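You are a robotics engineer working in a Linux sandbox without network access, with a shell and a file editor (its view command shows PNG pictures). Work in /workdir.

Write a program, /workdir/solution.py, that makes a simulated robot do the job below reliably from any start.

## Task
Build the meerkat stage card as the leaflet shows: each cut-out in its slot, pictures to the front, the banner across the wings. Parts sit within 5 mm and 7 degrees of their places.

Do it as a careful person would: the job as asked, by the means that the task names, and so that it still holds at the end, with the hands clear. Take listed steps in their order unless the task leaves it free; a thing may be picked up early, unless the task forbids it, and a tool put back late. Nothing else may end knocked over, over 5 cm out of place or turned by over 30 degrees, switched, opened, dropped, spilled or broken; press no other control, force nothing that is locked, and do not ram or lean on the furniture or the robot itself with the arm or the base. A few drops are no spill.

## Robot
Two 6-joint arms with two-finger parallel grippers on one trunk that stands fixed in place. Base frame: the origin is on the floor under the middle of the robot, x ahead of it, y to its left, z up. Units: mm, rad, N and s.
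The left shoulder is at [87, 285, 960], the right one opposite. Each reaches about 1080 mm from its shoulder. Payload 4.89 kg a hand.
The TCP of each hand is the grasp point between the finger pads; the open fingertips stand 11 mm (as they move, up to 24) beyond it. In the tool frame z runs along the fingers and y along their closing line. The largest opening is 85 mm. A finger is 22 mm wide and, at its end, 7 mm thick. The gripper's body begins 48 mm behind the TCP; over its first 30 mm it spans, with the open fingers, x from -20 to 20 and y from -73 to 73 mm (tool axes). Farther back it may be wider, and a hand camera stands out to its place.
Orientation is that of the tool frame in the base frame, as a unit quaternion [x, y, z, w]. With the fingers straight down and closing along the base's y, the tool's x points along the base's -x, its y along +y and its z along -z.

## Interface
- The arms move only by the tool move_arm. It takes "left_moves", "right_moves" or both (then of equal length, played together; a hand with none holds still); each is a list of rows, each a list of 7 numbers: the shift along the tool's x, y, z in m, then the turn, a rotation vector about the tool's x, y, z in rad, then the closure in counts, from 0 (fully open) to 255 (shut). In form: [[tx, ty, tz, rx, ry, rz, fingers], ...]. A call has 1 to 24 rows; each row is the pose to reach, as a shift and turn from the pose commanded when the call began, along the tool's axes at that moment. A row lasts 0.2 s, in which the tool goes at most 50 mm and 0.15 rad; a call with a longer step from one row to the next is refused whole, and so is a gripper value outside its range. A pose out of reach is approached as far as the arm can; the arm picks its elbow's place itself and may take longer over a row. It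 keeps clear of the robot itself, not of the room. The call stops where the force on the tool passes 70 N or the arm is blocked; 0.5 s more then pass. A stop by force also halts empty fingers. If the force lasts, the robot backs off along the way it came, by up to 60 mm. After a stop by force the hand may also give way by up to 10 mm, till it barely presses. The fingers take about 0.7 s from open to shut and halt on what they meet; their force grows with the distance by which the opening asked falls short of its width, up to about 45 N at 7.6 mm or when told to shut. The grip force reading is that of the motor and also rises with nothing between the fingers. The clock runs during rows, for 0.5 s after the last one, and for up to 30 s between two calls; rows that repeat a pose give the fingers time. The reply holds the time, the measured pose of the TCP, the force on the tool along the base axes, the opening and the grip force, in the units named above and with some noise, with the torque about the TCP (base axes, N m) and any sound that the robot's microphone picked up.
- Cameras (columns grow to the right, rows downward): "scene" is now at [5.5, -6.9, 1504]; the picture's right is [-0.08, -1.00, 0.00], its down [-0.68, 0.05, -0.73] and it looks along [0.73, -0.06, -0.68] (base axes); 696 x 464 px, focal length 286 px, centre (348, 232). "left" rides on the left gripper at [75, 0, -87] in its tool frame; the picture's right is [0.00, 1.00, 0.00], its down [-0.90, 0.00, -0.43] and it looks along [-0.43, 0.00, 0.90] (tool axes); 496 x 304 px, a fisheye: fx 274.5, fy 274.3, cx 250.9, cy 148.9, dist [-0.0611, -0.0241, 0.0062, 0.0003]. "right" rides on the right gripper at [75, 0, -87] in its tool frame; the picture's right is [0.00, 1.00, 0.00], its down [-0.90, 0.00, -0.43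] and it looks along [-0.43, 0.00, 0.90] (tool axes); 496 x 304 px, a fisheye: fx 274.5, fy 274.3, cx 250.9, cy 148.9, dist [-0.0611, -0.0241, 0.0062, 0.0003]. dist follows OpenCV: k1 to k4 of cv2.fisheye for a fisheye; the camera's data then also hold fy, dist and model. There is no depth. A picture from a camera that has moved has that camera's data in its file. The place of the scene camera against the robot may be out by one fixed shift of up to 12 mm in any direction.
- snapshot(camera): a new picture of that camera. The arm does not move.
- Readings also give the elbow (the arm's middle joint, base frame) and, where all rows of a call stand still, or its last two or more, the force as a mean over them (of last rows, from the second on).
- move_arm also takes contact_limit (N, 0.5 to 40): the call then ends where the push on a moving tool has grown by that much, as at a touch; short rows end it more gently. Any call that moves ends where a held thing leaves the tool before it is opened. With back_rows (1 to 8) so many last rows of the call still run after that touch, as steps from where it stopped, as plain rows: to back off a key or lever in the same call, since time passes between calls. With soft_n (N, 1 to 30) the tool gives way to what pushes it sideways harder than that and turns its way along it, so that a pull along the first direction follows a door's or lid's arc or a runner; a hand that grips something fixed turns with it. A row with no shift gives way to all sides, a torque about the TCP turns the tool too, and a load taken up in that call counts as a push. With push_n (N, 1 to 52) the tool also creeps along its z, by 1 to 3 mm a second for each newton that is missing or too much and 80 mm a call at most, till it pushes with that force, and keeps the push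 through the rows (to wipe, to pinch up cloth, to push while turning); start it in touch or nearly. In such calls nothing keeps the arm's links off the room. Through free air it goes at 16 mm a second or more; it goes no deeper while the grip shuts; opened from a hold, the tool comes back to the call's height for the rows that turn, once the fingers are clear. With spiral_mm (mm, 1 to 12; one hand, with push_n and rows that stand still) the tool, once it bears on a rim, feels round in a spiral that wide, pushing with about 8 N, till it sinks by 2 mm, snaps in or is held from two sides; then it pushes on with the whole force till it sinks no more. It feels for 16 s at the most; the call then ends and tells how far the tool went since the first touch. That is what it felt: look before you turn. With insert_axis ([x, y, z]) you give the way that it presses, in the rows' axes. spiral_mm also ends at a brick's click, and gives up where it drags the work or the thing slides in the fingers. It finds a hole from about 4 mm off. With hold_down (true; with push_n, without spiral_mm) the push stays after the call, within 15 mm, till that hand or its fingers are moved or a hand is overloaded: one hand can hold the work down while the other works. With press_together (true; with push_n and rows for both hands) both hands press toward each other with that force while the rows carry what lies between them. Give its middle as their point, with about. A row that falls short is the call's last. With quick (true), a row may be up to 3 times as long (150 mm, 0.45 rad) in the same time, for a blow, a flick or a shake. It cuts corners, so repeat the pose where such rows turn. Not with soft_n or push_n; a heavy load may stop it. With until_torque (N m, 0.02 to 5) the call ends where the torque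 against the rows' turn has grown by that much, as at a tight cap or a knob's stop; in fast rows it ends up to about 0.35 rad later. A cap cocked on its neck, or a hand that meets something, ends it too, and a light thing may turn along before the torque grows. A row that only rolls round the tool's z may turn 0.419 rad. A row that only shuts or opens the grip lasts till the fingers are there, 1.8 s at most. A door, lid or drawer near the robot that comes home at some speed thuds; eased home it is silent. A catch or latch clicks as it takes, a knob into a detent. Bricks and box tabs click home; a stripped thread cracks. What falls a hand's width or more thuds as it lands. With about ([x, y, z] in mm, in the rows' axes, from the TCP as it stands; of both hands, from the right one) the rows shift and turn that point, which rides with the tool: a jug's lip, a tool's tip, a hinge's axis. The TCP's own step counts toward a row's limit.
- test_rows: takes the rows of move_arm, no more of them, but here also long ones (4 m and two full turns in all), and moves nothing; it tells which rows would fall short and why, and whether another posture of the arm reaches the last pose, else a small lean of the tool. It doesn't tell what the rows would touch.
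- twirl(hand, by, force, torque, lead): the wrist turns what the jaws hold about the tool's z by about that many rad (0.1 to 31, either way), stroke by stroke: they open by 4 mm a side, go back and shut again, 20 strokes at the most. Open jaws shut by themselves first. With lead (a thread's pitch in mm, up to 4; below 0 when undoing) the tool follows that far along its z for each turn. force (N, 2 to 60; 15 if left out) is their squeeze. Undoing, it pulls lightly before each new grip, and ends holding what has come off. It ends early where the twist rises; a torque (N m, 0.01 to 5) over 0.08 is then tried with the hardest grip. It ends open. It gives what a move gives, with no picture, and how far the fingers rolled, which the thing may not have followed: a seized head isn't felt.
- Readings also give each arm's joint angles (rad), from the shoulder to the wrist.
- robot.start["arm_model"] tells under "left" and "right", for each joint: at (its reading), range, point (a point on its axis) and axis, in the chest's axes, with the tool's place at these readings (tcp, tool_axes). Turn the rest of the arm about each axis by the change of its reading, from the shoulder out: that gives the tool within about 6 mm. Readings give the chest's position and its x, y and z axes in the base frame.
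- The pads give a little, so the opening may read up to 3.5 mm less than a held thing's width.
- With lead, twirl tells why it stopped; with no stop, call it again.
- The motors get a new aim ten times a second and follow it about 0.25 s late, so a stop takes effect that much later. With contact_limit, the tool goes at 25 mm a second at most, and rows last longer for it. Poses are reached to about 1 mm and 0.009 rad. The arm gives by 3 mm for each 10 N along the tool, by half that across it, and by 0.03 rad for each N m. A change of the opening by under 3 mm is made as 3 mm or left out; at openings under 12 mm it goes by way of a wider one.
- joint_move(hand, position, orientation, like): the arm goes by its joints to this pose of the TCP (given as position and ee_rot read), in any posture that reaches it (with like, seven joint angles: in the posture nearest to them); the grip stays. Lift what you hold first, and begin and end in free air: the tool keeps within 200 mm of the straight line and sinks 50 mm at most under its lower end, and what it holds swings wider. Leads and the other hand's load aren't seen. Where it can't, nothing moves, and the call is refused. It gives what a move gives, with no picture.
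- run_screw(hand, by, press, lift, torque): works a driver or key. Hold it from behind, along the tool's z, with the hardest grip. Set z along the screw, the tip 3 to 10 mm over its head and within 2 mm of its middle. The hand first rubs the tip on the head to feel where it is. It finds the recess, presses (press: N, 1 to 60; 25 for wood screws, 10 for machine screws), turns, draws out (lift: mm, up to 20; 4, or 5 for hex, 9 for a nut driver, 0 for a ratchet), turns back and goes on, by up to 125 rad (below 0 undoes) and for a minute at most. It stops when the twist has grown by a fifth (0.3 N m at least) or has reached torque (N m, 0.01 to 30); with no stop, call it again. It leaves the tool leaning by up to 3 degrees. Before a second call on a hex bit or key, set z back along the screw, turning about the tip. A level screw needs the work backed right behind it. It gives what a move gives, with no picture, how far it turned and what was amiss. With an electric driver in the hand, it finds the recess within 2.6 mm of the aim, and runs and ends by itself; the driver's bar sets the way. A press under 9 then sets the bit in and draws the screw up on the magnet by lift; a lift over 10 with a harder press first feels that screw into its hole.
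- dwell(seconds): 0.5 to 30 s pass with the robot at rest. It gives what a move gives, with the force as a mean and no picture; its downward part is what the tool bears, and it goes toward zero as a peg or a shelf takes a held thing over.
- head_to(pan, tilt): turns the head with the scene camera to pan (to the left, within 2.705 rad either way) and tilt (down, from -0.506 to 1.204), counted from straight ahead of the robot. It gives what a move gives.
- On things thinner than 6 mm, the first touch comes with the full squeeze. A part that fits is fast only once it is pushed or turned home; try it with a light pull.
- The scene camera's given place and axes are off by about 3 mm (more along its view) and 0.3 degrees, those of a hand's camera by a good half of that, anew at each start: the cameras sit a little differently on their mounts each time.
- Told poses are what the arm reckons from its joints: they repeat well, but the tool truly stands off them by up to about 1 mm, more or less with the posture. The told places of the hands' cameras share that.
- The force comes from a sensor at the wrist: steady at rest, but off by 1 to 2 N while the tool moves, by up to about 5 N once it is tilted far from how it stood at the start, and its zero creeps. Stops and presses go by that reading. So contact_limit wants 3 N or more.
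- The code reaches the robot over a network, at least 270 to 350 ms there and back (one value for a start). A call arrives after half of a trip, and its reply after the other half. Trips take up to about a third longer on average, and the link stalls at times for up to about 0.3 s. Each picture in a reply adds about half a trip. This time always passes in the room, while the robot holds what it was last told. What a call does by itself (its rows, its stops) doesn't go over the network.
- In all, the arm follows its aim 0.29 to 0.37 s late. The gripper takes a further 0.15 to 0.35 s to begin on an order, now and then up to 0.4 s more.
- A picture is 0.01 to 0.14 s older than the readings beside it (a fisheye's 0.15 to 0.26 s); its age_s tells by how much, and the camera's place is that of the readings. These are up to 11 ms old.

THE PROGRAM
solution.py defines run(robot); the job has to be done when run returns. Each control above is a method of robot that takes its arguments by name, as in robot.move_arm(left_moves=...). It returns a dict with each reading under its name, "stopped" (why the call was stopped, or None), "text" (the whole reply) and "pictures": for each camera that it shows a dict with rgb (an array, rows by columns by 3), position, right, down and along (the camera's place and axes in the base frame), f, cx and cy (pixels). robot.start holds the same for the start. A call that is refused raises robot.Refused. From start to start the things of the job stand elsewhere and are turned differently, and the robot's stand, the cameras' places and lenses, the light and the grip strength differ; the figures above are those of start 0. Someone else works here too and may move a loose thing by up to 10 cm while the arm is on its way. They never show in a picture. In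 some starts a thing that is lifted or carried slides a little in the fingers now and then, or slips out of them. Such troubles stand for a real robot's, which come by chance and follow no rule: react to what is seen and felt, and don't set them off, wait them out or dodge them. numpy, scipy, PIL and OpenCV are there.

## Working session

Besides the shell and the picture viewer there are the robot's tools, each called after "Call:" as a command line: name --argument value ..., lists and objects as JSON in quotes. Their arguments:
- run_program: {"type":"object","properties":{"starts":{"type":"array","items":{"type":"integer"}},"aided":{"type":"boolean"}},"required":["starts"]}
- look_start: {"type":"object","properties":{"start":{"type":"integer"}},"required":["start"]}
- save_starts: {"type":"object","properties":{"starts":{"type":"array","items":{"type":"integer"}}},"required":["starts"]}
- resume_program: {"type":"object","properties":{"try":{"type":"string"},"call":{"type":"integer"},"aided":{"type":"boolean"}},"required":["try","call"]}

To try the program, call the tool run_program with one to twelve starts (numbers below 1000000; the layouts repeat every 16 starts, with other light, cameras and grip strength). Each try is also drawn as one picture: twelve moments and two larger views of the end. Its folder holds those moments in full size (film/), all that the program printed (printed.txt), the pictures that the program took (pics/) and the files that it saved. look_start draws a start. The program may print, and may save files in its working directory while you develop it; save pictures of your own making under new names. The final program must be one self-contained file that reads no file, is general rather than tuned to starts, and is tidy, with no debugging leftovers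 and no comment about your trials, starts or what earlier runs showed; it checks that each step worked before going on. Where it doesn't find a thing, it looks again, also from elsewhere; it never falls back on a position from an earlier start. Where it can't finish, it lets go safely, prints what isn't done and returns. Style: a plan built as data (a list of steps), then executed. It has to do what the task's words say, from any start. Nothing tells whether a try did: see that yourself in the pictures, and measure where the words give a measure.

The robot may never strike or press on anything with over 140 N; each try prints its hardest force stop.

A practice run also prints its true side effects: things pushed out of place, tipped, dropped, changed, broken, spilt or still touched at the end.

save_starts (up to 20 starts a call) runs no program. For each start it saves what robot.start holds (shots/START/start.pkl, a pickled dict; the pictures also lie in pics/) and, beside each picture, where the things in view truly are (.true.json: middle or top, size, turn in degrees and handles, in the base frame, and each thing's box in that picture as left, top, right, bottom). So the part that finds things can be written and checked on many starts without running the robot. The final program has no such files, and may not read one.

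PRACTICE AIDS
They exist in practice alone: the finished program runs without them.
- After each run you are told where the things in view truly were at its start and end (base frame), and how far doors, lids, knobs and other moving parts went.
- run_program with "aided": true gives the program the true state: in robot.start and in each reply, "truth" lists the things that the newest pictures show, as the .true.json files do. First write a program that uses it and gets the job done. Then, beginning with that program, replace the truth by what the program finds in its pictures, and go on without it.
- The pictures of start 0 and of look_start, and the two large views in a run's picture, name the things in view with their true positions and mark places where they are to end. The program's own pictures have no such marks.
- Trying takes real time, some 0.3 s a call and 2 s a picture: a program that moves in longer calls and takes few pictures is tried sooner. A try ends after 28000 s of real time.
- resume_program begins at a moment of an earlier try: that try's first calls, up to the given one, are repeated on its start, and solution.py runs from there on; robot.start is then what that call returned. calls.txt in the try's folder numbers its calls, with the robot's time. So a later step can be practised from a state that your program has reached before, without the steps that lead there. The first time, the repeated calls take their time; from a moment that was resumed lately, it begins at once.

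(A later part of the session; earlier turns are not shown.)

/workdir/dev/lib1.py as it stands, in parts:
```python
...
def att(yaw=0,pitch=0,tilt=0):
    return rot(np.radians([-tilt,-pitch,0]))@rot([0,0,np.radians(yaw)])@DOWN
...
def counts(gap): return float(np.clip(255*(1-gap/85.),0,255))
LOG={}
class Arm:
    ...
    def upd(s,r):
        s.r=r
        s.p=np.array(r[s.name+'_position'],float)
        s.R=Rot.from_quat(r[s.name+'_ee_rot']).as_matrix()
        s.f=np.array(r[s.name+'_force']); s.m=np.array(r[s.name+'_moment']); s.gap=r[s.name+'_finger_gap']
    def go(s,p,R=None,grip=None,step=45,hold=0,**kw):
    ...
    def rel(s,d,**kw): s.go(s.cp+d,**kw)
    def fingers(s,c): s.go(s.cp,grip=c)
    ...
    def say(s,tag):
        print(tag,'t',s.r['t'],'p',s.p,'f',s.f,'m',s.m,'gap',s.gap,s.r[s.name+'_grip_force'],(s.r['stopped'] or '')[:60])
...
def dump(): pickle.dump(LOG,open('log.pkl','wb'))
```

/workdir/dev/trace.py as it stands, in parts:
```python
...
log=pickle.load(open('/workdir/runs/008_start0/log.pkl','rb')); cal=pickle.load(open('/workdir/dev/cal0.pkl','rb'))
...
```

```bash
cd /workdir && python3 -c "
import pickle,cv2,numpy as np
L=pickle.load(open('runs/008_start0/log.pkl','rb'))
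ims=[]
for k in ['pup_rack','trot_rack','sun_rack','tree_rack','banner_rack','pup_face','trot_face','wing_face','banner_face']:
    p=list(L[k]['pictures'].values())[0]
    ims.append(np.ascontiguousarray(p['rgb'][::-1,::-1,::-1]))
cv2.imwrite('pics/m1.png',np.vstack([np.hstack(ims[i:i+3]) for i in (0,3,6)]))
print(p.keys()); print(L['pup_face']['holder'].keys())
st=pickle.load(open('shots/0/start.pkl','rb')); print(st.keys()); print(st['arm_model'])
"
```

```text
dict_keys(['position', 'right', 'down', 'along', 'f', 'cx', 'cy', 'fy', 'dist', 'model', 'age_s', 'rgb'])
dict_keys(['stopped', 'text', 't', 'left_position', 'left_ee_rot', 'left_force', 'left_moment', 'left_finger_gap', 'left_grip_force', 'left_joint angles', 'left_elbow', 'right_position', 'right_ee_rot', 'right_force', 'right_moment', 'right_finger_gap', 'right_grip_force', 'right_joint angles', 'right_elbow', "left joints allow a turn about the tool's z of", 'chest position', 'chest axes', 'head pan, tilt', 'pictures'])
dict_keys(['stopped', 'text', 't', 'left_position', 'left_ee_rot', 'left_force', 'left_moment', 'left_finger_gap', 'left_grip_force', 'left_joint angles', 'left_elbow', 'right_position', 'right_ee_rot', 'right_force', 'right_moment', 'right_finger_gap', 'right_grip_force', 'right_joint angles', 'right_elbow', 'chest position', 'chest axes', 'head pan, tilt', 'pictures', 'arm_model'])
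{'left': {'at': [-0.19583, 0.21904, 0.0, 1.49348, 1.71252, 1.57062, -0.19565], 'range': [[-2.96706, 2.96706], [-1.65806, 1.95477], [0.0, 0.0], [0.03491, 2.86234], [-1.15192, 4.76475], [-2.96706, 2.96706], [-3.05433, 3.05433]], 'point': [[60.0, 420.0, 0.0], [86.9, 284.6, 0.0], [86.9, 284.6, 0.0], [152.0, 431.1, 414.8], [532.6, 506.6, 359.5], [557.3, 382.0, 359.5], [655.4, 401.5, 259.5]], 'axis': [[0.0, 0.0, -1.0], [-0.1946, 0.9809, 0.0], [0.0, 0.0, 0.0], [-0.1946, 0.9809, 0.0], [0.1946, -0.9809, 0.0], [0.9809, 0.1946, 0.0], [-0.0001, 0.0002, 1.0]], 'slides': [False, False, False, False, False, False, False], 'tcp': [655.4, 401.4, 117.4], 'tool_axes': [[-1.0, -0.0002, -0.0001], [-0.0002, 1.0, -0.0002], [0.0001, -0.0002, -1.0]]}, 'right': {'at': [0.37559, 0.23003, 0.0, 1.4954, 1.72631, 1.56992, 0.37594], 'range': [[-2.96706, 2.96706], [-1.65806, 1.95477], [0.0, 0.0], [0.03491, 2.86234], [-1.15192, 4.76475], [-2.96706, 2.96706], [-3.05433, 3.05433]], 'point': [[60.0, -420.0, 0.0], [9.4, -291.6, 0.0], [9.4, -291.6, 0.0], [147.6, -377.9, 413.8], [507.9, -235.9, 353.5], [461.3, -117.7, 353.5], [554.4, -80.9, 253.6]], 'axis': [[0.0, 0.0, 1.0], [-0.3669, 0.9303, 0.0], [0.0, 0.0, 0.0], [-0.3669, 0.9303, 0.0], [0.3669, -0.9303, 0.0], [-0.9303, -0.3669, -0.001], [0.0006, 0.0012, -1.0]], 'slides': [False, False, False, False, False, False, False], 'tcp': [554.5, -80.7, 111.5], 'tool_axes': [[-1.0, 0.0003, -0.0006], [0.0003, 1.0, 0.0012], [0.0006, 0.0012, -1.0]]}}
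```

View /workdir/pics/m1.png

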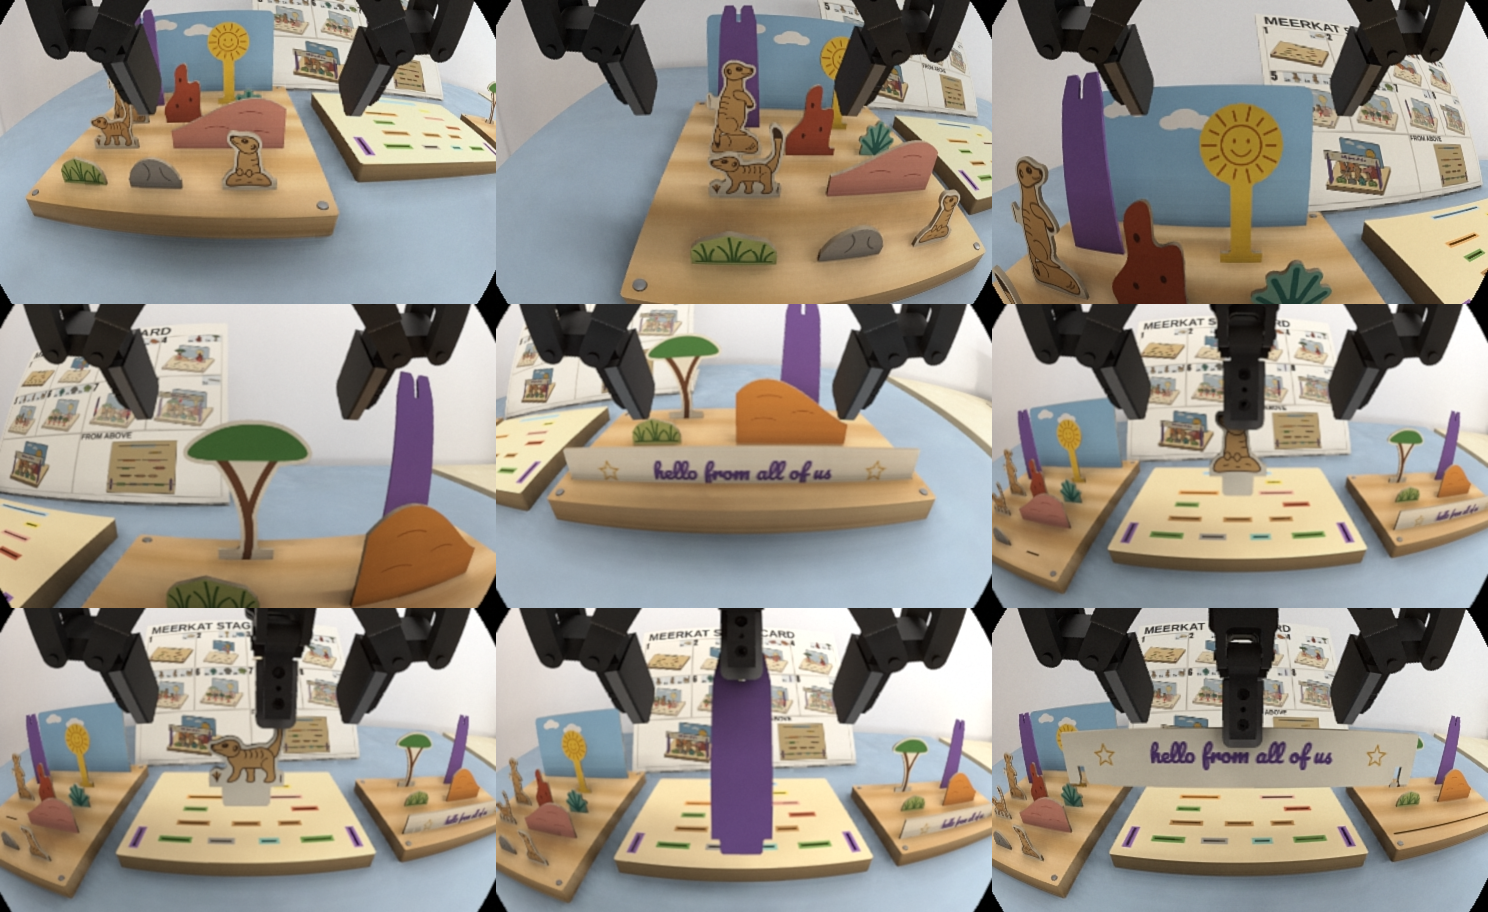

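```bash
cd /workdir && cat dev/lib1.py > solution.py && cat >> solution.py <<'EOF'

def run(robot):
    L=Arm(robot,'left'); R=Arm(robot,'right')
    L.go([560,450,1050],att(),counts(14)); R.go([560,-450,1050],att(),counts(14))
    def truth():
        r=robot.snapshot(camera='scene'); t=r['truth']; t=t['things'] if isinstance(t,dict) else t
        return t,r
    T0,r=truth(); LOG['scene']=r
    pl=[t for t in T0 if 'plinth' in t['name']][0]['centre']; dx,dy=pl[0]-820,pl[1]
    print('layout',dx,dy)
    P=[('pup',695,213,798,-3,11),('grass',695,335,780,0,10),('standing',805,337,835,1,12),('mound',805,275,818,0,14),('low',750,230,800,-25,12),
       ('banner',750,-295,782,0,10),('high',805,-335,810,22,12),('tree',860,-240,843,0,12)]
    for name,x,y,top,oy,dep in P:
        A=L if y>0 else R
        sg=np.sign(y); G=att(-90*sg); x+=dx; y+=dy
        z=top-dep+24
        A.go([x,y+oy,960],G,counts(14)); A.go([x,y+oy,z+20]); A.go([x,y+oy,z],step=6,contact_limit=8)
        if A.r['stopped']: A.say(name+' down')
        A.fingers(255); g0=A.gap; f0=A.f
        A.rel([0,0,20],step=5)
        if A.r['stopped']: A.say(name+' lift')
        for p in ([x,y+oy,980],[760,60*sg,980],[700,60*sg,900]):
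            A.go(p)
            if A.r['stopped']: A.say(name+' carry'); print(A.r['text'][:500])
        T,r=truth()
        out=[]
        for t in T:
            d=min([np.linalg.norm(np.array(t['centre'])-q['centre']) for q in T0 if q['name']==t['name']]+[999])
            if d>1.5: out.append((t['name'][:8],(np.array(t['centre'])-(A.p if name in t['name'] else 0)).round().tolist(),t['yaw'],t['tilt']))
        print(name,g0,f0,A.gap,A.r[A.name+'_grip_force'],out)
        A.go([760,60*sg,980]); A.go([x,y+oy,980]); A.go([x,y+oy,z+18])
        if A.gap>1.5:
            A.rel([0,0,-18],step=2,contact_limit=4)
            if A.r['stopped']:
                A.upd(robot.move_arm(**{A.name+'_moves':[[0,0,0,0,0,0,255]]*2},push_n=4,spiral_mm=3)); A.cp=A.p.copy()
        A.fingers(counts(14)); A.go([x,y+oy,960])
        if name=='low': L.go([560,450,1050],att())
    dump()
EOF
```

```text
(no output)
```

Call:
run_program --starts '[17,18,19,20,21,22]' --aided true

```text
start 17: the program crashed; ended at 4 s after 3 calls; force stops 0; side effects: none; picture: runs/009_start17/film.png
truly, at the start (base frame, mm): sky panel middle [915.0, 275.0, 807.0], turned -90.0 degrees; sun cut-out middle [860.0, 235.0, 800.0], turned -90.0 degrees; high dune cut-out middle [805.0, -335.0, 777.0], turned -90.0 degrees; low dune cut-out middle [750.0, 230.0, 772.0], turned -90.0 degrees; tree cut-out middle [860.0, -240.0, 793.0], turned -90.0 degrees; termite mound cut-out middle [805.0, 275.0, 781.0], turned -90.0 degrees; trotting meerkat cut-out middle [750.0, 330.0, 777.0], turned -90.0 degrees; standing meerkat cut-out middle [805.0, 337.0, 790.0], turned -90.0 degrees; meerkat pup cut-out middle [695.0, 213.0, 771.0], turned -90.0 degrees; grass cut-out middle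 [695.0, 335.0, 762.0], turned -90.0 degrees; grass cut-out middle [805.0, -225.0, 762.0], turned -90.0 degrees; boulder cut-out middle [695.0, 275.0, 762.0], turned -90.0 degrees; aloe cut-out middle [805.0, 213.0, 768.0], turned -90.0 degrees; purple wing middle [860.0, 335.0, 811.0], turned -90.0 degrees; purple wing middle [860.0, -350.0, 811.0], turned -90.0 degrees; greeting banner middle [750.0, -295.0, 763.0], turned -90.0 degrees
truly, at the end (base frame, mm): sky panel middle [915.0, 275.0, 807.0], turned -90.0 degrees; sun cut-out middle [860.0, 235.0, 800.0], turned -90.0 degrees; high dune cut-out middle [805.0, -335.0, 777.0], turned -90.0 degrees; low dune cut-out middle [750.0, 230.0, 772.0], turned -90.0 degrees; tree cut-out middle [860.0, -240.0, 793.0], turned -90.0 degrees; termite mound cut-out middle [805.0, 275.0, 781.0], turned -90.0 degrees; trotting meerkat cut-out middle [750.0, 330.0, 777.0], turned -90.0 degrees; standing meerkat cut-out middle [805.0, 337.0, 790.0], turned -90.0 degrees; meerkat pup cut-out middle [695.0, 213.0, 771.0], turned -90.0 degrees; grass cut-out middle [695.0, 335.0, 762.0], turned -90.0 degrees; grass cut-out middle [805.0, -225.0, 762.0], turned -90.0 degrees; boulder cut-out middle [695.0, 275.0, 762.0], turned -90.0 degrees; aloe cut-out middle [805.0, 213.0, 768.0], turned -90.0 degrees; purple wing middle [860.0, 335.0, 811.0], turned -90.0 degrees; purple wing middle [860.0, -350.0, 811.0], turned -90.0 degrees; greeting banner middle [750.0, -295.0, 763.0], turned -90.0 degrees
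Traceback (most recent call last):
  File "solution.py", line 56, in run
    pl=[t for t in T0 if 'plinth' in t['name']][0]['centre']; dx,dy=pl[0]-820,pl[1]
       ~~~~~~~~~~~~~~~~~~~~~~~~~~~~~~~~~~~~~~~~^^^
IndexError: list index out of range

start 18: the program crashed; ended at 4 s after 3 calls; force stops 0; side effects: none; picture: runs/009_start18/film.png
truly, at the start (base frame, mm): sky panel middle [915.0, 275.0, 807.0], turned -90.0 degrees; sun cut-out middle [860.0, 235.0, 800.0], turned -90.0 degrees; high dune cut-out middle [805.0, -335.0, 777.0], turned -90.0 degrees; low dune cut-out middle [750.0, 230.0, 772.0], turned -90.0 degrees; tree cut-out middle [860.0, -240.0, 793.0], turned -90.0 degrees; termite mound cut-out middle [805.0, 275.0, 781.0], turned -90.0 degrees; trotting meerkat cut-out middle [750.0, 330.0, 777.0], turned -90.0 degrees; standing meerkat cut-out middle [805.0, 337.0, 790.0], turned -90.0 degrees; meerkat pup cut-out middle [695.0, 213.0, 771.0], turned -90.0 degrees; grass cut-out middle [695.0, 335.0, 762.0], turned -90.0 degrees; grass cut-out middle [805.0, -225.0, 762.0], turned -90.0 degrees; boulder cut-out middle [695.0, 275.0, 762.0], turned -90.0 degrees; aloe cut-out middle [805.0, 213.0, 768.0], turned -90.0 degrees; purple wing middle [860.0, 335.0, 811.0], turned -90.0 degrees; purple wing middle [860.0, -350.0, 811.0], turned -90.0 degrees; greeting banner middle [750.0, -295.0, 763.0], turned -90.0 degrees
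truly, at the end (base frame, mm): sky panel middle [915.0, 275.0, 807.0], turned -90.0 degrees; sun cut-out middle [860.0, 235.0, 800.0], turned -90.0 degrees; high dune cut-out middle [805.0, -335.0, 777.0], turned -90.0 degrees; low dune cut-out middle [750.0, 230.0, 772.0], turned -90.0 degrees; tree cut-out middle [860.0, -240.0, 793.0], turned -90.0 degrees; termite mound cut-out middle [805.0, 275.0, 781.0], turned -90.0 degrees; trotting meerkat cut-out middle [750.0, 330.0, 777.0], turned -90.0 degrees; standing meerkat cut-out middle [805.0, 337.0, 790.0], turned -90.0 degrees; meerkat pup cut-out middle [695.0, 213.0, 771.0], turned -90.0 degrees; grass cut-out middle [695.0, 335.0, 762.0], turned -90.0 degrees; grass cut-out middle [805.0, -225.0, 762.0], turned -90.0 degrees; boulder cut-out middle [695.0, 275.0, 762.0], turned -90.0 degrees; aloe cut-out middle [805.0, 213.0, 768.0], turned -90.0 degrees; purple wing middle [860.0, 335.0, 811.0], turned -90.0 degrees; purple wing middle [860.0, -350.0, 811.0], turned -90.0 degrees; greeting banner middle [750.0, -295.0, 763.0], turned -90.0 degrees
Traceback (most recent call last):
  File "solution.py", line 56, in run
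    pl=[t for t in T0 if 'plinth' in t['name']][0]['centre']; dx,dy=pl[0]-820,pl[1]
       ~~~~~~~~~~~~~~~~~~~~~~~~~~~~~~~~~~~~~~~~^^^
IndexError: list index out of range

start 19: the program crashed; ended at 5 s after 3 calls; force stops 0; side effects: none; picture: runs/009_start19/film.png
truly, at the start (base frame, mm): sky panel middle [915.0, 275.0, 807.0], turned -90.0 degrees; sun cut-out middle [860.0, 235.0, 800.0], turned -90.0 degrees; high dune cut-out middle [805.0, -335.0, 777.0], turned -90.0 degrees; low dune cut-out middle [750.0, 230.0, 772.0], turned -90.0 degrees; tree cut-out middle [860.0, -240.0, 793.0], turned -90.0 degrees; termite mound cut-out middle [805.0, 275.0, 781.0], turned -90.0 degrees; trotting meerkat cut-out middle [750.0, 330.0, 777.0], turned -90.0 degrees; standing meerkat cut-out middle [805.0, 337.0, 790.0], turned -90.0 degrees; meerkat pup cut-out middle [695.0, 213.0, 771.0], turned -90.0 degrees; grass cut-out middle [695.0, 335.0, 762.0], turned -90.0 degrees; grass cut-out middle [805.0, -225.0, 762.0], turned -90.0 degrees; boulder cut-out middle [695.0, 275.0, 762.0], turned -90.0 degrees; aloe cut-out middle [805.0, 213.0, 768.0], turned -90.0 degrees; purple wing middle [860.0, 335.0, 811.0], turned -90.0 degrees; purple wing middle [860.0, -350.0, 811.0], turned -90.0 degrees; greeting banner middle [750.0, -295.0, 763.0], turned -90.0 degrees
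truly, at the end (base frame, mm): sky panel middle [915.0, 275.0, 807.0], turned -90.0 degrees; sun cut-out middle [860.0, 235.0, 800.0], turned -90.0 degrees; high dune cut-out middle [805.0, -335.0, 777.0], turned -90.0 degrees; low dune cut-out middle [750.0, 230.0, 772.0], turned -90.0 degrees; tree cut-out middle [860.0, -240.0, 793.0], turned -90.0 degrees; termite mound cut-out middle [805.0, 275.0, 781.0], turned -90.0 degrees; trotting meerkat cut-out middle [750.0, 330.0, 777.0], turned -90.0 degrees; standing meerkat cut-out middle [805.0, 337.0, 790.0], turned -90.0 degrees; meerkat pup cut-out middle [695.0, 213.0, 771.0], turned -90.0 degrees; grass cut-out middle [695.0, 335.0, 762.0], turned -90.0 degrees; grass cut-out middle [805.0, -225.0, 762.0], turned -90.0 degrees; boulder cut-out middle [695.0, 275.0, 762.0], turned -90.0 degrees; aloe cut-out middle [805.0, 213.0, 768.0], turned -90.0 degrees; purple wing middle [860.0, 335.0, 811.0], turned -90.0 degrees; purple wing middle [860.0, -350.0, 811.0], turned -90.0 degrees; greeting banner middle [750.0, -295.0, 763.0], turned -90.0 degrees
Traceback (most recent call last):
  File "solution.py", line 56, in run
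    pl=[t for t in T0 if 'plinth' in t['name']][0]['centre']; dx,dy=pl[0]-820,pl[1]
       ~~~~~~~~~~~~~~~~~~~~~~~~~~~~~~~~~~~~~~~~^^^
IndexError: list index out of range

start 20: the program crashed; ended at 5 s after 3 calls; force stops 0; side effects: none; picture: runs/009_start20/film.png
truly, at the start (base frame, mm): sky panel middle [965.0, 325.0, 807.0], turned -90.0 degrees; sun cut-out middle [910.0, 285.0, 800.0], turned -90.0 degrees; high dune cut-out middle [855.0, -285.0, 777.0], turned -90.0 degrees; low dune cut-out middle [800.0, 280.0, 772.0], turned -90.0 degrees; tree cut-out middle [910.0, -190.0, 793.0], turned -90.0 degrees; termite mound cut-out middle [855.0, 325.0, 781.0], turned -90.0 degrees; trotting meerkat cut-out middle [800.0, 380.0, 777.0], turned -90.0 degrees; standing meerkat cut-out middle [855.0, 387.0, 790.0], turned -90.0 degrees; meerkat pup cut-out middle [745.0, 263.0, 771.0], turned -90.0 degrees; grass cut-out middle [745.0, 385.0, 762.0], turned -90.0 degrees; grass cut-out middle [855.0, -175.0, 762.0], turned -90.0 degrees; boulder cut-out middle [745.0, 325.0, 762.0], turned -90.0 degrees; aloe cut-out middle [855.0, 263.0, 768.0], turned -90.0 degrees; purple wing middle [910.0, 385.0, 811.0], turned -90.0 degrees; purple wing middle [910.0, -300.0, 811.0], turned -90.0 degrees; greeting banner middle [800.0, -245.0, 763.0], turned -90.0 degrees
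truly, at the end (base frame, mm): sky panel middle [965.0, 325.0, 807.0], turned -90.0 degrees; sun cut-out middle [910.0, 285.0, 800.0], turned -90.0 degrees; high dune cut-out middle [855.0, -285.0, 777.0], turned -90.0 degrees; low dune cut-out middle [800.0, 280.0, 772.0], turned -90.0 degrees; tree cut-out middle [910.0, -190.0, 793.0], turned -90.0 degrees; termite mound cut-out middle [855.0, 325.0, 781.0], turned -90.0 degrees; trotting meerkat cut-out middle [800.0, 380.0, 777.0], turned -90.0 degrees; standing meerkat cut-out middle [855.0, 387.0, 790.0], turned -90.0 degrees; meerkat pup cut-out middle [745.0, 263.0, 771.0], turned -90.0 degrees; grass cut-out middle [745.0, 385.0, 762.0], turned -90.0 degrees; grass cut-out middle [855.0, -175.0, 762.0], turned -90.0 degrees; boulder cut-out middle [745.0, 325.0, 762.0], turned -90.0 degrees; aloe cut-out middle [855.0, 263.0, 768.0], turned -90.0 degrees; purple wing middle [910.0, 385.0, 811.0], turned -90.0 degrees; purple wing middle [910.0, -300.0, 811.0], turned -90.0 degrees; greeting banner middle [800.0, -245.0, 763.0], turned -90.0 degrees
Traceback (most recent call last):
  File "solution.py", line 56, in run
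    pl=[t for t in T0 if 'plinth' in t['name']][0]['centre']; dx,dy=pl[0]-820,pl[1]
       ~~~~~~~~~~~~~~~~~~~~~~~~~~~~~~~~~~~~~~~~^^^
IndexError: list index out of range

start 21: the program crashed; ended at 5 s after 3 calls; force stops 0; side effects: none; picture: runs/009_start21/film.png
truly, at the start (base frame, mm): sky panel middle [915.0, 325.0, 807.0], turned -90.0 degrees; sun cut-out middle [860.0, 285.0, 800.0], turned -90.0 degrees; high dune cut-out middle [805.0, -285.0, 777.0], turned -90.0 degrees; low dune cut-out middle [750.0, 280.0, 772.0], turned -90.0 degrees; tree cut-out middle [860.0, -190.0, 793.0], turned -90.0 degrees; termite mound cut-out middle [805.0, 325.0, 781.0], turned -90.0 degrees; trotting meerkat cut-out middle [750.0, 380.0, 777.0], turned -90.0 degrees; standing meerkat cut-out middle [805.0, 387.0, 790.0], turned -90.0 degrees; meerkat pup cut-out middle [695.0, 263.0, 771.0], turned -90.0 degrees; grass cut-out middle [695.0, 385.0, 762.0], turned -90.0 degrees; grass cut-out middle [805.0, -175.0, 762.0], turned -90.0 degrees; boulder cut-out middle [695.0, 325.0, 762.0], turned -90.0 degrees; aloe cut-out middle [805.0, 263.0, 768.0], turned -90.0 degrees; purple wing middle [860.0, 385.0, 811.0], turned -90.0 degrees; purple wing middle [860.0, -300.0, 811.0], turned -90.0 degrees; greeting banner middle [750.0, -245.0, 763.0], turned -90.0 degrees
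truly, at the end (base frame, mm): sky panel middle [915.0, 325.0, 807.0], turned -90.0 degrees; sun cut-out middle [860.0, 285.0, 800.0], turned -90.0 degrees; high dune cut-out middle [805.0, -285.0, 777.0], turned -90.0 degrees; low dune cut-out middle [750.0, 280.0, 772.0], turned -90.0 degrees; tree cut-out middle [860.0, -190.0, 793.0], turned -90.0 degrees; termite mound cut-out middle [805.0, 325.0, 781.0], turned -90.0 degrees; trotting meerkat cut-out middle [750.0, 380.0, 777.0], turned -90.0 degrees; standing meerkat cut-out middle [805.0, 387.0, 790.0], turned -90.0 degrees; meerkat pup cut-out middle [695.0, 263.0, 771.0], turned -90.0 degrees; grass cut-out middle [695.0, 385.0, 762.0], turned -90.0 degrees; grass cut-out middle [805.0, -175.0, 762.0], turned -90.0 degrees; boulder cut-out middle [695.0, 325.0, 762.0], turned -90.0 degrees; aloe cut-out middle [805.0, 263.0, 768.0], turned -90.0 degrees; purple wing middle [860.0, 385.0, 811.0], turned -90.0 degrees; purple wing middle [860.0, -300.0, 811.0], turned -90.0 degrees; greeting banner middle [750.0, -245.0, 763.0], turned -90.0 degrees
Traceback (most recent call last):
  File "solution.py", line 56, in run
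    pl=[t for t in T0 if 'plinth' in t['name']][0]['centre']; dx,dy=pl[0]-820,pl[1]
       ~~~~~~~~~~~~~~~~~~~~~~~~~~~~~~~~~~~~~~~~^^^
IndexError: list index out of range

start 22: the program crashed; ended at 5 s after 3 calls; force stops 0; side effects: none; picture: runs/009_start22/film.png
truly, at the start (base frame, mm): sky panel middle [915.0, 225.0, 807.0], turned -90.0 degrees; sun cut-out middle [860.0, 185.0, 800.0], turned -90.0 degrees; high dune cut-out middle [805.0, -385.0, 777.0], turned -90.0 degrees; low dune cut-out middle [750.0, 180.0, 772.0], turned -90.0 degrees; tree cut-out middle [860.0, -290.0, 793.0], turned -90.0 degrees; termite mound cut-out middle [805.0, 225.0, 781.0], turned -90.0 degrees; trotting meerkat cut-out middle [750.0, 280.0, 777.0], turned -90.0 degrees; standing meerkat cut-out middle [805.0, 287.0, 790.0], turned -90.0 degrees; meerkat pup cut-out middle [695.0, 163.0, 771.0], turned -90.0 degrees; grass cut-out middle [695.0, 285.0, 762.0], turned -90.0 degrees; grass cut-out middle [805.0, -275.0, 762.0], turned -90.0 degrees; boulder cut-out middle [695.0, 225.0, 762.0], turned -90.0 degrees; aloe cut-out middle [805.0, 163.0, 768.0], turned -90.0 degrees; purple wing middle [860.0, 285.0, 811.0], turned -90.0 degrees; purple wing middle [860.0, -400.0, 811.0], turned -90.0 degrees; greeting banner middle [750.0, -345.0, 763.0], turned -90.0 degrees
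truly, at the end (base frame, mm): sky panel middle [915.0, 225.0, 807.0], turned -90.0 degrees; sun cut-out middle [860.0, 185.0, 800.0], turned -90.0 degrees; high dune cut-out middle [805.0, -385.0, 777.0], turned -90.0 degrees; low dune cut-out middle [750.0, 180.0, 772.0], turned -90.0 degrees; tree cut-out middle [860.0, -290.0, 793.0], turned -90.0 degrees; termite mound cut-out middle [805.0, 225.0, 781.0], turned -90.0 degrees; trotting meerkat cut-out middle [750.0, 280.0, 777.0], turned -90.0 degrees; standing meerkat cut-out middle [805.0, 287.0, 790.0], turned -90.0 degrees; meerkat pup cut-out middle [695.0, 163.0, 771.0], turned -90.0 degrees; grass cut-out middle [695.0, 285.0, 762.0], turned -90.0 degrees; grass cut-out middle [805.0, -275.0, 762.0], turned -90.0 degrees; boulder cut-out middle [695.0, 225.0, 762.0], turned -90.0 degrees; aloe cut-out middle [805.0, 163.0, 768.0], turned -90.0 degrees; purple wing middle [860.0, 285.0, 811.0], turned -90.0 degrees; purple wing middle [860.0, -400.0, 811.0], turned -90.0 degrees; greeting banner middle [750.0, -345.0, 763.0], turned -90.0 degrees
Traceback (most recent call last):
  File "solution.py", line 56, in run
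    pl=[t for t in T0 if 'plinth' in t['name']][0]['centre']; dx,dy=pl[0]-820,pl[1]
       ~~~~~~~~~~~~~~~~~~~~~~~~~~~~~~~~~~~~~~~~^^^
IndexError: list index out of range
```

```bash
cd /workdir && sed -i "s/pl=\[t for t in T0 if 'plinth' in t\['name'\]\]\[0\]\['centre'\]; dx,dy=pl\[0\]-820,pl\[1\]/pl=[t for t in T0 if 'sky' in t['name']][0]['centre']; dx,dy=pl[0]-915,pl[1]-275/" solution.py && grep -n "pl=" solution.py
```

```text
56:    pl=[t for t in T0 if 'sky' in t['name']][0]['centre']; dx,dy=pl[0]-915,pl[1]-275
```

Call:
run_program --starts '[17,18,19,21,22,23]' --aided true

```text
start 17: the program ran to its end; ended at 222 s after 125 calls; force stops 0; side effects: none; picture: runs/010_start17/film.png
truly, at the start (base frame, mm): sky panel middle [915.0, 275.0, 807.0], turned -90.0 degrees; sun cut-out middle [860.0, 235.0, 800.0], turned -90.0 degrees; high dune cut-out middle [805.0, -335.0, 777.0], turned -90.0 degrees; low dune cut-out middle [750.0, 230.0, 772.0], turned -90.0 degrees; tree cut-out middle [860.0, -240.0, 793.0], turned -90.0 degrees; termite mound cut-out middle [805.0, 275.0, 781.0], turned -90.0 degrees; trotting meerkat cut-out middle [750.0, 330.0, 777.0], turned -90.0 degrees; standing meerkat cut-out middle [805.0, 337.0, 790.0], turned -90.0 degrees; meerkat pup cut-out middle [695.0, 213.0, 771.0], turned -90.0 degrees; grass cut-out middle [695.0, 335.0, 762.0], turned -90.0 degrees; grass cut-out middle [805.0, -225.0, 762.0], turned -90.0 degrees; boulder cut-out middle [695.0, 275.0, 762.0], turned -90.0 degrees; aloe cut-out middle [805.0, 213.0, 768.0], turned -90.0 degrees; purple wing middle [860.0, 335.0, 811.0], turned -90.0 degrees; purple wing middle [860.0, -350.0, 811.0], turned -90.0 degrees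; greeting banner middle [750.0, -295.0, 763.0], turned -90.0 degrees
truly, at the end (base frame, mm): sky panel middle [915.0, 275.0, 807.0], turned -90.0 degrees; sun cut-out middle [860.0, 235.0, 800.0], turned -90.0 degrees; high dune cut-out middle [805.0, -335.0, 777.0], turned -90.0 degrees; low dune cut-out middle [750.0, 230.0, 772.0], turned -90.0 degrees; tree cut-out middle [860.0, -241.0, 793.0], turned -90.0 degrees; termite mound cut-out middle [805.0, 275.0, 781.0], turned -90.0 degrees; trotting meerkat cut-out middle [750.0, 330.0, 777.0], turned -90.0 degrees; standing meerkat cut-out middle [805.0, 338.0, 790.0], turned -90.0 degrees; meerkat pup cut-out middle [695.0, 213.0, 771.0], turned -90.0 degrees; grass cut-out middle [695.0, 335.0, 762.0], turned -90.0 degrees; grass cut-out middle [805.0, -225.0, 762.0], turned -90.0 degrees; boulder cut-out middle [695.0, 275.0, 762.0], turned -90.0 degrees; aloe cut-out middle [805.0, 213.0, 768.0], turned -90.0 degrees; purple wing middle [860.0, 335.0, 811.0], turned -90.0 degrees; purple wing middle [860.0, -350.0, 811.0], turned -90.0 degrees; greeting banner middle [750.0, -295.0, 763.0], turned -90.0 degrees
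layout 0.0 0.0
pup 2.9 [-0.3  0.   0.3] 2.9 26.8 [('meerkat ', [-0.0, 3.0, -40.0], -90.0, 0)]
grass 2.9 [0.  0.2 0.2] 2.9 27.1 [('grass cu', [-0.0, -0.0, -32.0], -90.0, 1)]
standing 3.1 [-0.4  0.   0.2] 3.1 26.9 [('standing', [0.0, -2.0, -57.0], -90.0, 1)]
mound 2.9 [0.  0.4 0.4] 2.9 27.2 [('termite ', [-0.0, 0.0, -47.0], -90.0, 0)]
low 2.9 [0.3 0.1 0.6] 2.9 26.6 [('low dune', [-1.0, 26.0, -39.0], -90.0, 0)]
banner 2.9 [-0.1 -0.4  0.8] 2.9 27.1 [('greeting', [0.0, 0.0, -32.0], -90.0, 0)]
high 2.9 [-0.4 -0.1  0.6] 2.9 27.2 [('high dun', [0.0, -23.0, -44.0], -90.0, 0)]
tree 2.9 [ 0.2 -0.3 -0.2] 2.9 26.8 [('tree cut', [0.0, -1.0, -62.0], -90.0, 0)]

start 18: the program ran to its end; ended at 229 s after 125 calls; force stops 0; side effects: none; picture: runs/010_start18/film.png
truly, at the start (base frame, mm): sky panel middle [915.0, 275.0, 807.0], turned -90.0 degrees; sun cut-out middle [860.0, 235.0, 800.0], turned -90.0 degrees; high dune cut-out middle [805.0, -335.0, 777.0], turned -90.0 degrees; low dune cut-out middle [750.0, 230.0, 772.0], turned -90.0 degrees; tree cut-out middle [860.0, -240.0, 793.0], turned -90.0 degrees; termite mound cut-out middle [805.0, 275.0, 781.0], turned -90.0 degrees; trotting meerkat cut-out middle [750.0, 330.0, 777.0], turned -90.0 degrees; standing meerkat cut-out middle [805.0, 337.0, 790.0], turned -90.0 degrees; meerkat pup cut-out middle [695.0, 213.0, 771.0], turned -90.0 degrees; grass cut-out middle [695.0, 335.0, 762.0], turned -90.0 degrees; grass cut-out middle [805.0, -225.0, 762.0], turned -90.0 degrees; boulder cut-out middle [695.0, 275.0, 762.0], turned -90.0 degrees; aloe cut-out middle [805.0, 213.0, 768.0], turned -90.0 degrees; purple wing middle [860.0, 335.0, 811.0], turned -90.0 degrees; purple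 wing middle [860.0, -350.0, 811.0], turned -90.0 degrees; greeting banner middle [750.0, -295.0, 763.0], turned -90.0 degrees
truly, at the end (base frame, mm): sky panel middle [915.0, 275.0, 807.0], turned -90.0 degrees; sun cut-out middle [860.0, 235.0, 800.0], turned -90.0 degrees; high dune cut-out middle [805.0, -335.0, 777.0], turned -90.0 degrees; low dune cut-out middle [750.0, 230.0, 772.0], turned -90.0 degrees; tree cut-out middle [862.0, -240.0, 793.0], turned -90.0 degrees; termite mound cut-out middle [805.0, 275.0, 781.0], turned -90.0 degrees; trotting meerkat cut-out middle [750.0, 330.0, 777.0], turned -90.0 degrees; standing meerkat cut-out middle [805.0, 337.0, 790.0], turned -90.0 degrees; meerkat pup cut-out middle [695.0, 213.0, 771.0], turned -90.0 degrees; grass cut-out middle [695.0, 335.0, 762.0], turned -90.0 degrees; grass cut-out middle [805.0, -225.0, 762.0], turned -90.0 degrees; boulder cut-out middle [695.0, 275.0, 762.0], turned -90.0 degrees; aloe cut-out middle [805.0, 213.0, 768.0], turned -90.0 degrees; purple wing middle [860.0, 335.0, 811.0], turned -90.0 degrees; purple wing middle [860.0, -350.0, 811.0], turned -90.0 degrees; greeting banner middle [750.0, -295.0, 763.0], turned -90.0 degrees
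layout 0.0 0.0
pup 3.2 [ 0.1 -0.1  0.2] 2.8 33.0 [('meerkat ', [0.0, 3.0, -40.0], -90.0, 1)]
grass 3.2 [0.1 0.  0.2] 2.8 32.4 [('grass cu', [0.0, -0.0, -32.0], -90.0, 1)]
standing 3.2 [0.  0.  0.3] 3.2 32.5 [('standing', [0.0, -1.0, -58.0], -90.0, 1)]
mound 2.8 [ 0.1  0.1 -0.1] 2.8 32.8 [('termite ', [-0.0, 1.0, -47.0], -90.0, 0)]
low 2.8 [-0.1  0.  -0.2] 2.8 32.5 [('low dune', [-0.0, 25.0, -40.0], -90.0, 0)]
banner 2.8 [0.2 0.1 0.1] 2.8 32.5 [('greeting', [-0.0, 0.0, -33.0], -90.0, 0)]
high 2.8 [0.1 0.2 0.1] 2.8 32.9 [('high dun', [0.0, -22.0, -44.0], -90.0, 0)]
tree 2.8 [0.5 0.6 0.4] 2.8 32.4 [('tree cut', [0.0, 0.0, -61.0], -90.0, 0)]

start 19: the program ran to its end; ended at 256 s after 126 calls; force stops 0; side effects: none; picture: runs/010_start19/film.png
truly, at the start (base frame, mm): sky panel middle [915.0, 275.0, 807.0], turned -90.0 degrees; sun cut-out middle [860.0, 235.0, 800.0], turned -90.0 degrees; high dune cut-out middle [805.0, -335.0, 777.0], turned -90.0 degrees; low dune cut-out middle [750.0, 230.0, 772.0], turned -90.0 degrees; tree cut-out middle [860.0, -240.0, 793.0], turned -90.0 degrees; termite mound cut-out middle [805.0, 275.0, 781.0], turned -90.0 degrees; trotting meerkat cut-out middle [750.0, 330.0, 777.0], turned -90.0 degrees; standing meerkat cut-out middle [805.0, 337.0, 790.0], turned -90.0 degrees; meerkat pup cut-out middle [695.0, 213.0, 771.0], turned -90.0 degrees; grass cut-out middle [695.0, 335.0, 762.0], turned -90.0 degrees; grass cut-out middle [805.0, -225.0, 762.0], turned -90.0 degrees; boulder cut-out middle [695.0, 275.0, 762.0], turned -90.0 degrees; aloe cut-out middle [805.0, 213.0, 768.0], turned -90.0 degrees; purple wing middle [860.0, 335.0, 811.0], turned -90.0 degrees; purple wing middle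 [860.0, -350.0, 811.0], turned -90.0 degrees; greeting banner middle [750.0, -295.0, 763.0], turned -90.0 degrees
truly, at the end (base frame, mm): sky panel middle [915.0, 275.0, 807.0], turned -90.0 degrees; sun cut-out middle [860.0, 235.0, 800.0], turned -90.0 degrees; high dune cut-out middle [805.0, -335.0, 777.0], turned -90.0 degrees; low dune cut-out middle [750.0, 231.0, 772.0], turned -90.0 degrees; tree cut-out middle [861.0, -241.0, 793.0], turned -90.0 degrees; termite mound cut-out middle [805.0, 276.0, 781.0], turned -90.0 degrees; trotting meerkat cut-out middle [750.0, 330.0, 777.0], turned -90.0 degrees; standing meerkat cut-out middle [805.0, 337.0, 790.0], turned -90.0 degrees; meerkat pup cut-out middle [695.0, 213.0, 771.0], turned -90.0 degrees; grass cut-out middle [724.0, 322.0, 759.0], turned -142.0 degrees; grass cut-out middle [805.0, -225.0, 762.0], turned -90.0 degrees; boulder cut-out middle [695.0, 275.0, 762.0], turned -90.0 degrees; aloe cut-out middle [805.0, 213.0, 768.0], turned -90.0 degrees; purple wing middle [860.0, 335.0, 811.0], turned -90.0 degrees; purple wing middle [860.0, -350.0, 811.0], turned -90.0 degrees; greeting banner middle [750.0, -294.0, 763.0], turned -90.0 degrees
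layout 0.0 0.0
pup 2.9 [ 0.2 -0.2  0.6] 2.9 24.0 [('meerkat ', [0.0, 3.0, -40.0], -90.0, 0)]
grass carry t 43.8 p [694.4 334.9 958.5] f [-0.4 -0.4 -0.3] m [ 0.08 -0.06 -0.02] gap 0.0 23.5 stopped in row 4 (left hand): the held thing left the tool; 
t: 43.8
left_position: [694.4, 334.9, 958.5]
left_ee_rot: [0.707, 0.707, 0.002, 0.0]
left_force: [-0.4, -0.4, -0.3]
left_moment: [0.08, -0.06, -0.02]
left_finger_gap: 0.0
left_grip_force: 23.5
left_joint angles: [-0.077, 0.396, 0.0, 1.573, 1.972, 1.574, -1.648]
left_elbow: [224.0, 426.0, 1351.9]
right_position: [559.8, -450.2, 1049.9]
right_ee_rot: [0.0, 1.0, 0.002, 0.001]
right_force: [0.1, 0.0, -0.2]
right_moment: [0.0, 0.01, 0.01]
right_finger_gap: 13.6
right_grip_force: 0.1
right_joint angle
grass 2.9 [-0.4 -0.2  0.6] 0.0 23.4 [('grass cu', [1.0, 260.0, -123.0], -105.0, 47)]
standing 3.2 [-0.5 -0.2  0.4] 3.2 23.9 [('standing', [0.0, -1.0, -58.0], -90.0, 1), ('grass cu', [724.0, 322.0, 759.0], -142.0, 90)]
mound 2.9 [-0.1 -0.4  0.7] 2.9 23.8 [('termite ', [-0.0, 1.0, -46.0], -90.0, 0), ('grass cu', [724.0, 322.0, 759.0], -142.0, 90)]
low 3.2 [-0.5  0.2  0.4] 2.9 24.1 [('low dune', [0.0, 25.0, -39.0], -90.0, 0), ('grass cu', [724.0, 322.0, 759.0], -142.0, 90)]
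banner 2.9 [-0.4 -0.6  0.2] 2.9 23.9 [('grass cu', [724.0, 322.0, 759.0], -142.0, 90), ('greeting', [0.0, -2.0, -34.0], -90.0, 0)]
high 2.9 [-0.3 -0.7  0.6] 2.9 23.7 [('high dun', [-1.0, -21.0, -44.0], -90.0, 1), ('grass cu', [724.0, 322.0, 759.0], -142.0, 90)]
tree 2.9 [-0.5 -0.7  0.8] 2.9 24.0 [('tree cut', [-0.0, 0.0, -61.0], -90.0, 1), ('grass cu', [724.0, 322.0, 759.0], -142.0, 90)]

start 21: the program ran to its end; ended at 235 s after 126 calls; force stops 0; side effects: none; picture: runs/010_start21/film.png
truly, at the start (base frame, mm): sky panel middle [915.0, 325.0, 807.0], turned -90.0 degrees; sun cut-out middle [860.0, 285.0, 800.0], turned -90.0 degrees; high dune cut-out middle [805.0, -285.0, 777.0], turned -90.0 degrees; low dune cut-out middle [750.0, 280.0, 772.0], turned -90.0 degrees; tree cut-out middle [860.0, -190.0, 793.0], turned -90.0 degrees; termite mound cut-out middle [805.0, 325.0, 781.0], turned -90.0 degrees; trotting meerkat cut-out middle [750.0, 380.0, 777.0], turned -90.0 degrees; standing meerkat cut-out middle [805.0, 387.0, 790.0], turned -90.0 degrees; meerkat pup cut-out middle [695.0, 263.0, 771.0], turned -90.0 degrees; grass cut-out middle [695.0, 385.0, 762.0], turned -90.0 degrees; grass cut-out middle [805.0, -175.0, 762.0], turned -90.0 degrees; boulder cut-out middle [695.0, 325.0, 762.0], turned -90.0 degrees; aloe cut-out middle [805.0, 263.0, 768.0], turned -90.0 degrees; purple wing middle [860.0, 385.0, 811.0], turned -90.0 degrees; purple wing middle [860.0, -300.0, 811.0], turned -90.0 degrees; greeting banner middle [750.0, -245.0, 763.0], turned -90.0 degrees
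truly, at the end (base frame, mm): sky panel middle [915.0, 325.0, 807.0], turned -90.0 degrees; sun cut-out middle [860.0, 285.0, 800.0], turned -90.0 degrees; high dune cut-out middle [805.0, -285.0, 777.0], turned -90.0 degrees; low dune cut-out middle [750.0, 280.0, 772.0], turned -90.0 degrees; tree cut-out middle [861.0, -191.0, 793.0], turned -90.0 degrees; termite mound cut-out middle [805.0, 326.0, 781.0], turned -90.0 degrees; trotting meerkat cut-out middle [750.0, 380.0, 777.0], turned -90.0 degrees; standing meerkat cut-out middle [805.0, 387.0, 790.0], turned -90.0 degrees; meerkat pup cut-out middle [695.0, 262.0, 771.0], turned -90.0 degrees; grass cut-out middle [695.0, 385.0, 762.0], turned -90.0 degrees; grass cut-out middle [805.0, -175.0, 762.0], turned -90.0 degrees; boulder cut-out middle [695.0, 325.0, 762.0], turned -90.0 degrees; aloe cut-out middle [805.0, 263.0, 768.0], turned -90.0 degrees; purple wing middle [860.0, 385.0, 811.0], turned -90.0 degrees; purple wing middle [860.0, -300.0, 811.0], turned -90.0 degrees; greeting banner middle [750.0, -245.0, 763.0], turned -90.0 degrees
layout 0.0 50.0
pup 2.7 [0.1 0.1 0.7] 2.7 26.9 [('meerkat ', [0.0, 3.0, -40.0], -90.0, 0)]
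grass 2.7 [ 0.1 -0.2  0.5] 2.7 27.1 [('grass cu', [1.0, 0.0, -32.0], -90.0, 0)]
standing 2.7 [-0.1 -0.4  0.4] 3.1 27.1 [('standing', [1.0, -2.0, -58.0], -90.0, 0)]
mound 2.7 [-0.4 -0.2  0.5] 2.7 26.5 [('termite ', [0.0, 0.0, -46.0], -90.0, 0)]
low 2.7 [-0.5  0.   0.4] 2.7 26.9 [('low dune', [0.0, 25.0, -40.0], -90.0, 0)]
banner 2.7 [0.7 0.2 0.2] 2.7 26.6 [('greeting', [-2.0, -0.0, -32.0], -90.0, 0)]
high 2.7 [-0.3 -0.4  0.3] 2.7 26.9 [('high dun', [-1.0, -22.0, -45.0], -90.0, 0)]
tree 2.7 [ 0.7 -0.5  0.4] 2.7 27.0 [('tree cut', [-1.0, 0.0, -62.0], -90.0, 0)]

start 22: the program ran to its end; ended at 261 s after 129 calls; force stops 0; side effects: none; picture: runs/010_start22/film.png
truly, at the start (base frame, mm): sky panel middle [915.0, 225.0, 807.0], turned -90.0 degrees; sun cut-out middle [860.0, 185.0, 800.0], turned -90.0 degrees; high dune cut-out middle [805.0, -385.0, 777.0], turned -90.0 degrees; low dune cut-out middle [750.0, 180.0, 772.0], turned -90.0 degrees; tree cut-out middle [860.0, -290.0, 793.0], turned -90.0 degrees; termite mound cut-out middle [805.0, 225.0, 781.0], turned -90.0 degrees; trotting meerkat cut-out middle [750.0, 280.0, 777.0], turned -90.0 degrees; standing meerkat cut-out middle [805.0, 287.0, 790.0], turned -90.0 degrees; meerkat pup cut-out middle [695.0, 163.0, 771.0], turned -90.0 degrees; grass cut-out middle [695.0, 285.0, 762.0], turned -90.0 degrees; grass cut-out middle [805.0, -275.0, 762.0], turned -90.0 degrees; boulder cut-out middle [695.0, 225.0, 762.0], turned -90.0 degrees; aloe cut-out middle [805.0, 163.0, 768.0], turned -90.0 degrees; purple wing middle [860.0, 285.0, 811.0], turned -90.0 degrees; purple wing middle [860.0, -400.0, 811.0], turned -90.0 degrees; greeting banner middle [750.0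, -345.0, 763.0], turned -90.0 degrees
truly, at the end (base frame, mm): sky panel middle [915.0, 225.0, 807.0], turned -90.0 degrees; sun cut-out middle [860.0, 185.0, 800.0], turned -90.0 degrees; high dune cut-out middle [805.0, -385.0, 777.0], turned -90.0 degrees; low dune cut-out middle [750.0, 180.0, 772.0], turned -90.0 degrees; tree cut-out middle [860.0, -290.0, 793.0], turned -90.0 degrees; termite mound cut-out middle [805.0, 225.0, 781.0], turned -90.0 degrees; trotting meerkat cut-out middle [750.0, 280.0, 777.0], turned -90.0 degrees; standing meerkat cut-out middle [804.0, 286.0, 790.0], turned -90.0 degrees; meerkat pup cut-out middle [695.0, 163.0, 771.0], turned -90.0 degrees; grass cut-out middle [695.0, 284.0, 762.0], turned -90.0 degrees; grass cut-out middle [805.0, -275.0, 762.0], turned -90.0 degrees; boulder cut-out middle [695.0, 225.0, 762.0], turned -90.0 degrees; aloe cut-out middle [805.0, 163.0, 768.0], turned -90.0 degrees; purple wing middle [860.0, 285.0, 811.0], turned -90.0 degrees; purple wing middle [860.0, -400.0, 811.0], turned -90.0 degrees; greeting banner middle [750.0, -345.0, 763.0], turned -90.0 degrees
layout 0.0 -50.0
pup 2.7 [ 0.1 -0.1  0.5] 2.7 21.4 [('meerkat ', [0.0, 3.0, -40.0], -90.0, 0)]
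grass 2.7 [-0.3 -0.2  0.8] 2.7 20.7 [('grass cu', [0.0, 0.0, -32.0], -90.0, 0)]
standing 3.2 [-0.2 -0.1  0.6] 3.2 20.6 [('standing', [1.0, 1.0, -59.0], -90.0, 1)]
mound 2.7 [ 0.3 -0.1  0.5] 2.7 20.9 [('termite ', [0.0, -1.0, -46.0], -90.0, 0)]
low 3.2 [-1.1 -0.2  0.5] 2.7 21.1 [('low dune', [2.0, 26.0, -37.0], -90.0, 1)]
banner 2.7 [-0.9 -0.1  0.8] 2.7 21.0 [('greeting', [0.0, 1.0, -34.0], -90.0, 0)]
high 2.7 [-0.9  0.2  0.8] 2.7 20.7 [('high dun', [-0.0, -22.0, -45.0], -90.0, 0)]
tree 2.7 [-0.9 -0.1  0.5] 2.7 21.3 [('tree cut', [-0.0, -0.0, -62.0], -90.0, 0)]

start 23: the program ran to its end; ended at 236 s after 125 calls; force stops 0; side effects: none; picture: runs/010_start23/film.png
truly, at the start (base frame, mm): sky panel middle [915.0, 325.0, 807.0], turned -90.0 degrees; sun cut-out middle [860.0, 285.0, 800.0], turned -90.0 degrees; high dune cut-out middle [805.0, -285.0, 777.0], turned -90.0 degrees; low dune cut-out middle [750.0, 280.0, 772.0], turned -90.0 degrees; tree cut-out middle [860.0, -190.0, 793.0], turned -90.0 degrees; termite mound cut-out middle [805.0, 325.0, 781.0], turned -90.0 degrees; trotting meerkat cut-out middle [750.0, 380.0, 777.0], turned -90.0 degrees; standing meerkat cut-out middle [805.0, 387.0, 790.0], turned -90.0 degrees; meerkat pup cut-out middle [695.0, 263.0, 771.0], turned -90.0 degrees; grass cut-out middle [695.0, 385.0, 762.0], turned -90.0 degrees; grass cut-out middle [805.0, -175.0, 762.0], turned -90.0 degrees; boulder cut-out middle [695.0, 325.0, 762.0], turned -90.0 degrees; aloe cut-out middle [805.0, 263.0, 768.0], turned -90.0 degrees; purple wing middle [860.0, 385.0, 811.0], turned -90.0 degrees; purple wing middle [860.0, -300.0, 811.0], turned -90.0 degrees; greeting banner middle [750.0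, -245.0, 763.0], turned -90.0 degrees
truly, at the end (base frame, mm): sky panel middle [915.0, 325.0, 807.0], turned -90.0 degrees; sun cut-out middle [860.0, 285.0, 800.0], turned -90.0 degrees; high dune cut-out middle [805.0, -285.0, 777.0], turned -90.0 degrees; low dune cut-out middle [750.0, 280.0, 772.0], turned -90.0 degrees; tree cut-out middle [860.0, -190.0, 793.0], turned -90.0 degrees; termite mound cut-out middle [805.0, 325.0, 781.0], turned -90.0 degrees; trotting meerkat cut-out middle [750.0, 380.0, 777.0], turned -90.0 degrees; standing meerkat cut-out middle [805.0, 387.0, 790.0], turned -90.0 degrees; meerkat pup cut-out middle [695.0, 263.0, 771.0], turned -90.0 degrees; grass cut-out middle [695.0, 385.0, 762.0], turned -90.0 degrees; grass cut-out middle [805.0, -175.0, 762.0], turned -90.0 degrees; boulder cut-out middle [695.0, 325.0, 762.0], turned -90.0 degrees; aloe cut-out middle [805.0, 263.0, 768.0], turned -90.0 degrees; purple wing middle [860.0, 385.0, 811.0], turned -90.0 degrees; purple wing middle [860.0, -300.0, 811.0], turned -90.0 degrees; greeting banner middle [750.0, -246.0, 763.0], turned -90.0 degrees
layout 0.0 50.0
pup 3.2 [ 0.  -0.2  0.3] 2.7 19.9 [('meerkat ', [-0.0, 3.0, -40.0], -90.0, 0)]
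grass 3.2 [-0.3 -0.3  0.8] 3.2 20.5 [('grass cu', [-0.0, -0.0, -32.0], -90.0, 1)]
standing 3.2 [-0.3  0.2  0.5] 3.2 20.0 [('standing', [-0.0, -1.0, -58.0], -90.0, 1)]
mound 2.7 [-0.2 -0.1  0.5] 2.7 20.2 [('termite ', [-1.0, 0.0, -48.0], -90.0, 0)]
low 2.7 [-0.2 -0.2  0.1] 2.7 19.8 [('low dune', [-1.0, 25.0, -40.0], -90.0, 0)]
banner 3.2 [ 1.1 -0.7  0.8] 2.7 20.1 [('greeting', [-0.0, 0.0, -33.0], -90.0, 0)]
high 2.7 [ 0.5 -0.2  0.8] 2.7 20.1 [('high dun', [-1.0, -22.0, -44.0], -90.0, 0)]
tree 2.7 [ 0.4 -0.1  0.8] 2.7 19.9 [('tree cut', [-0.0, 0.0, -62.0], -90.0, 0)]
```

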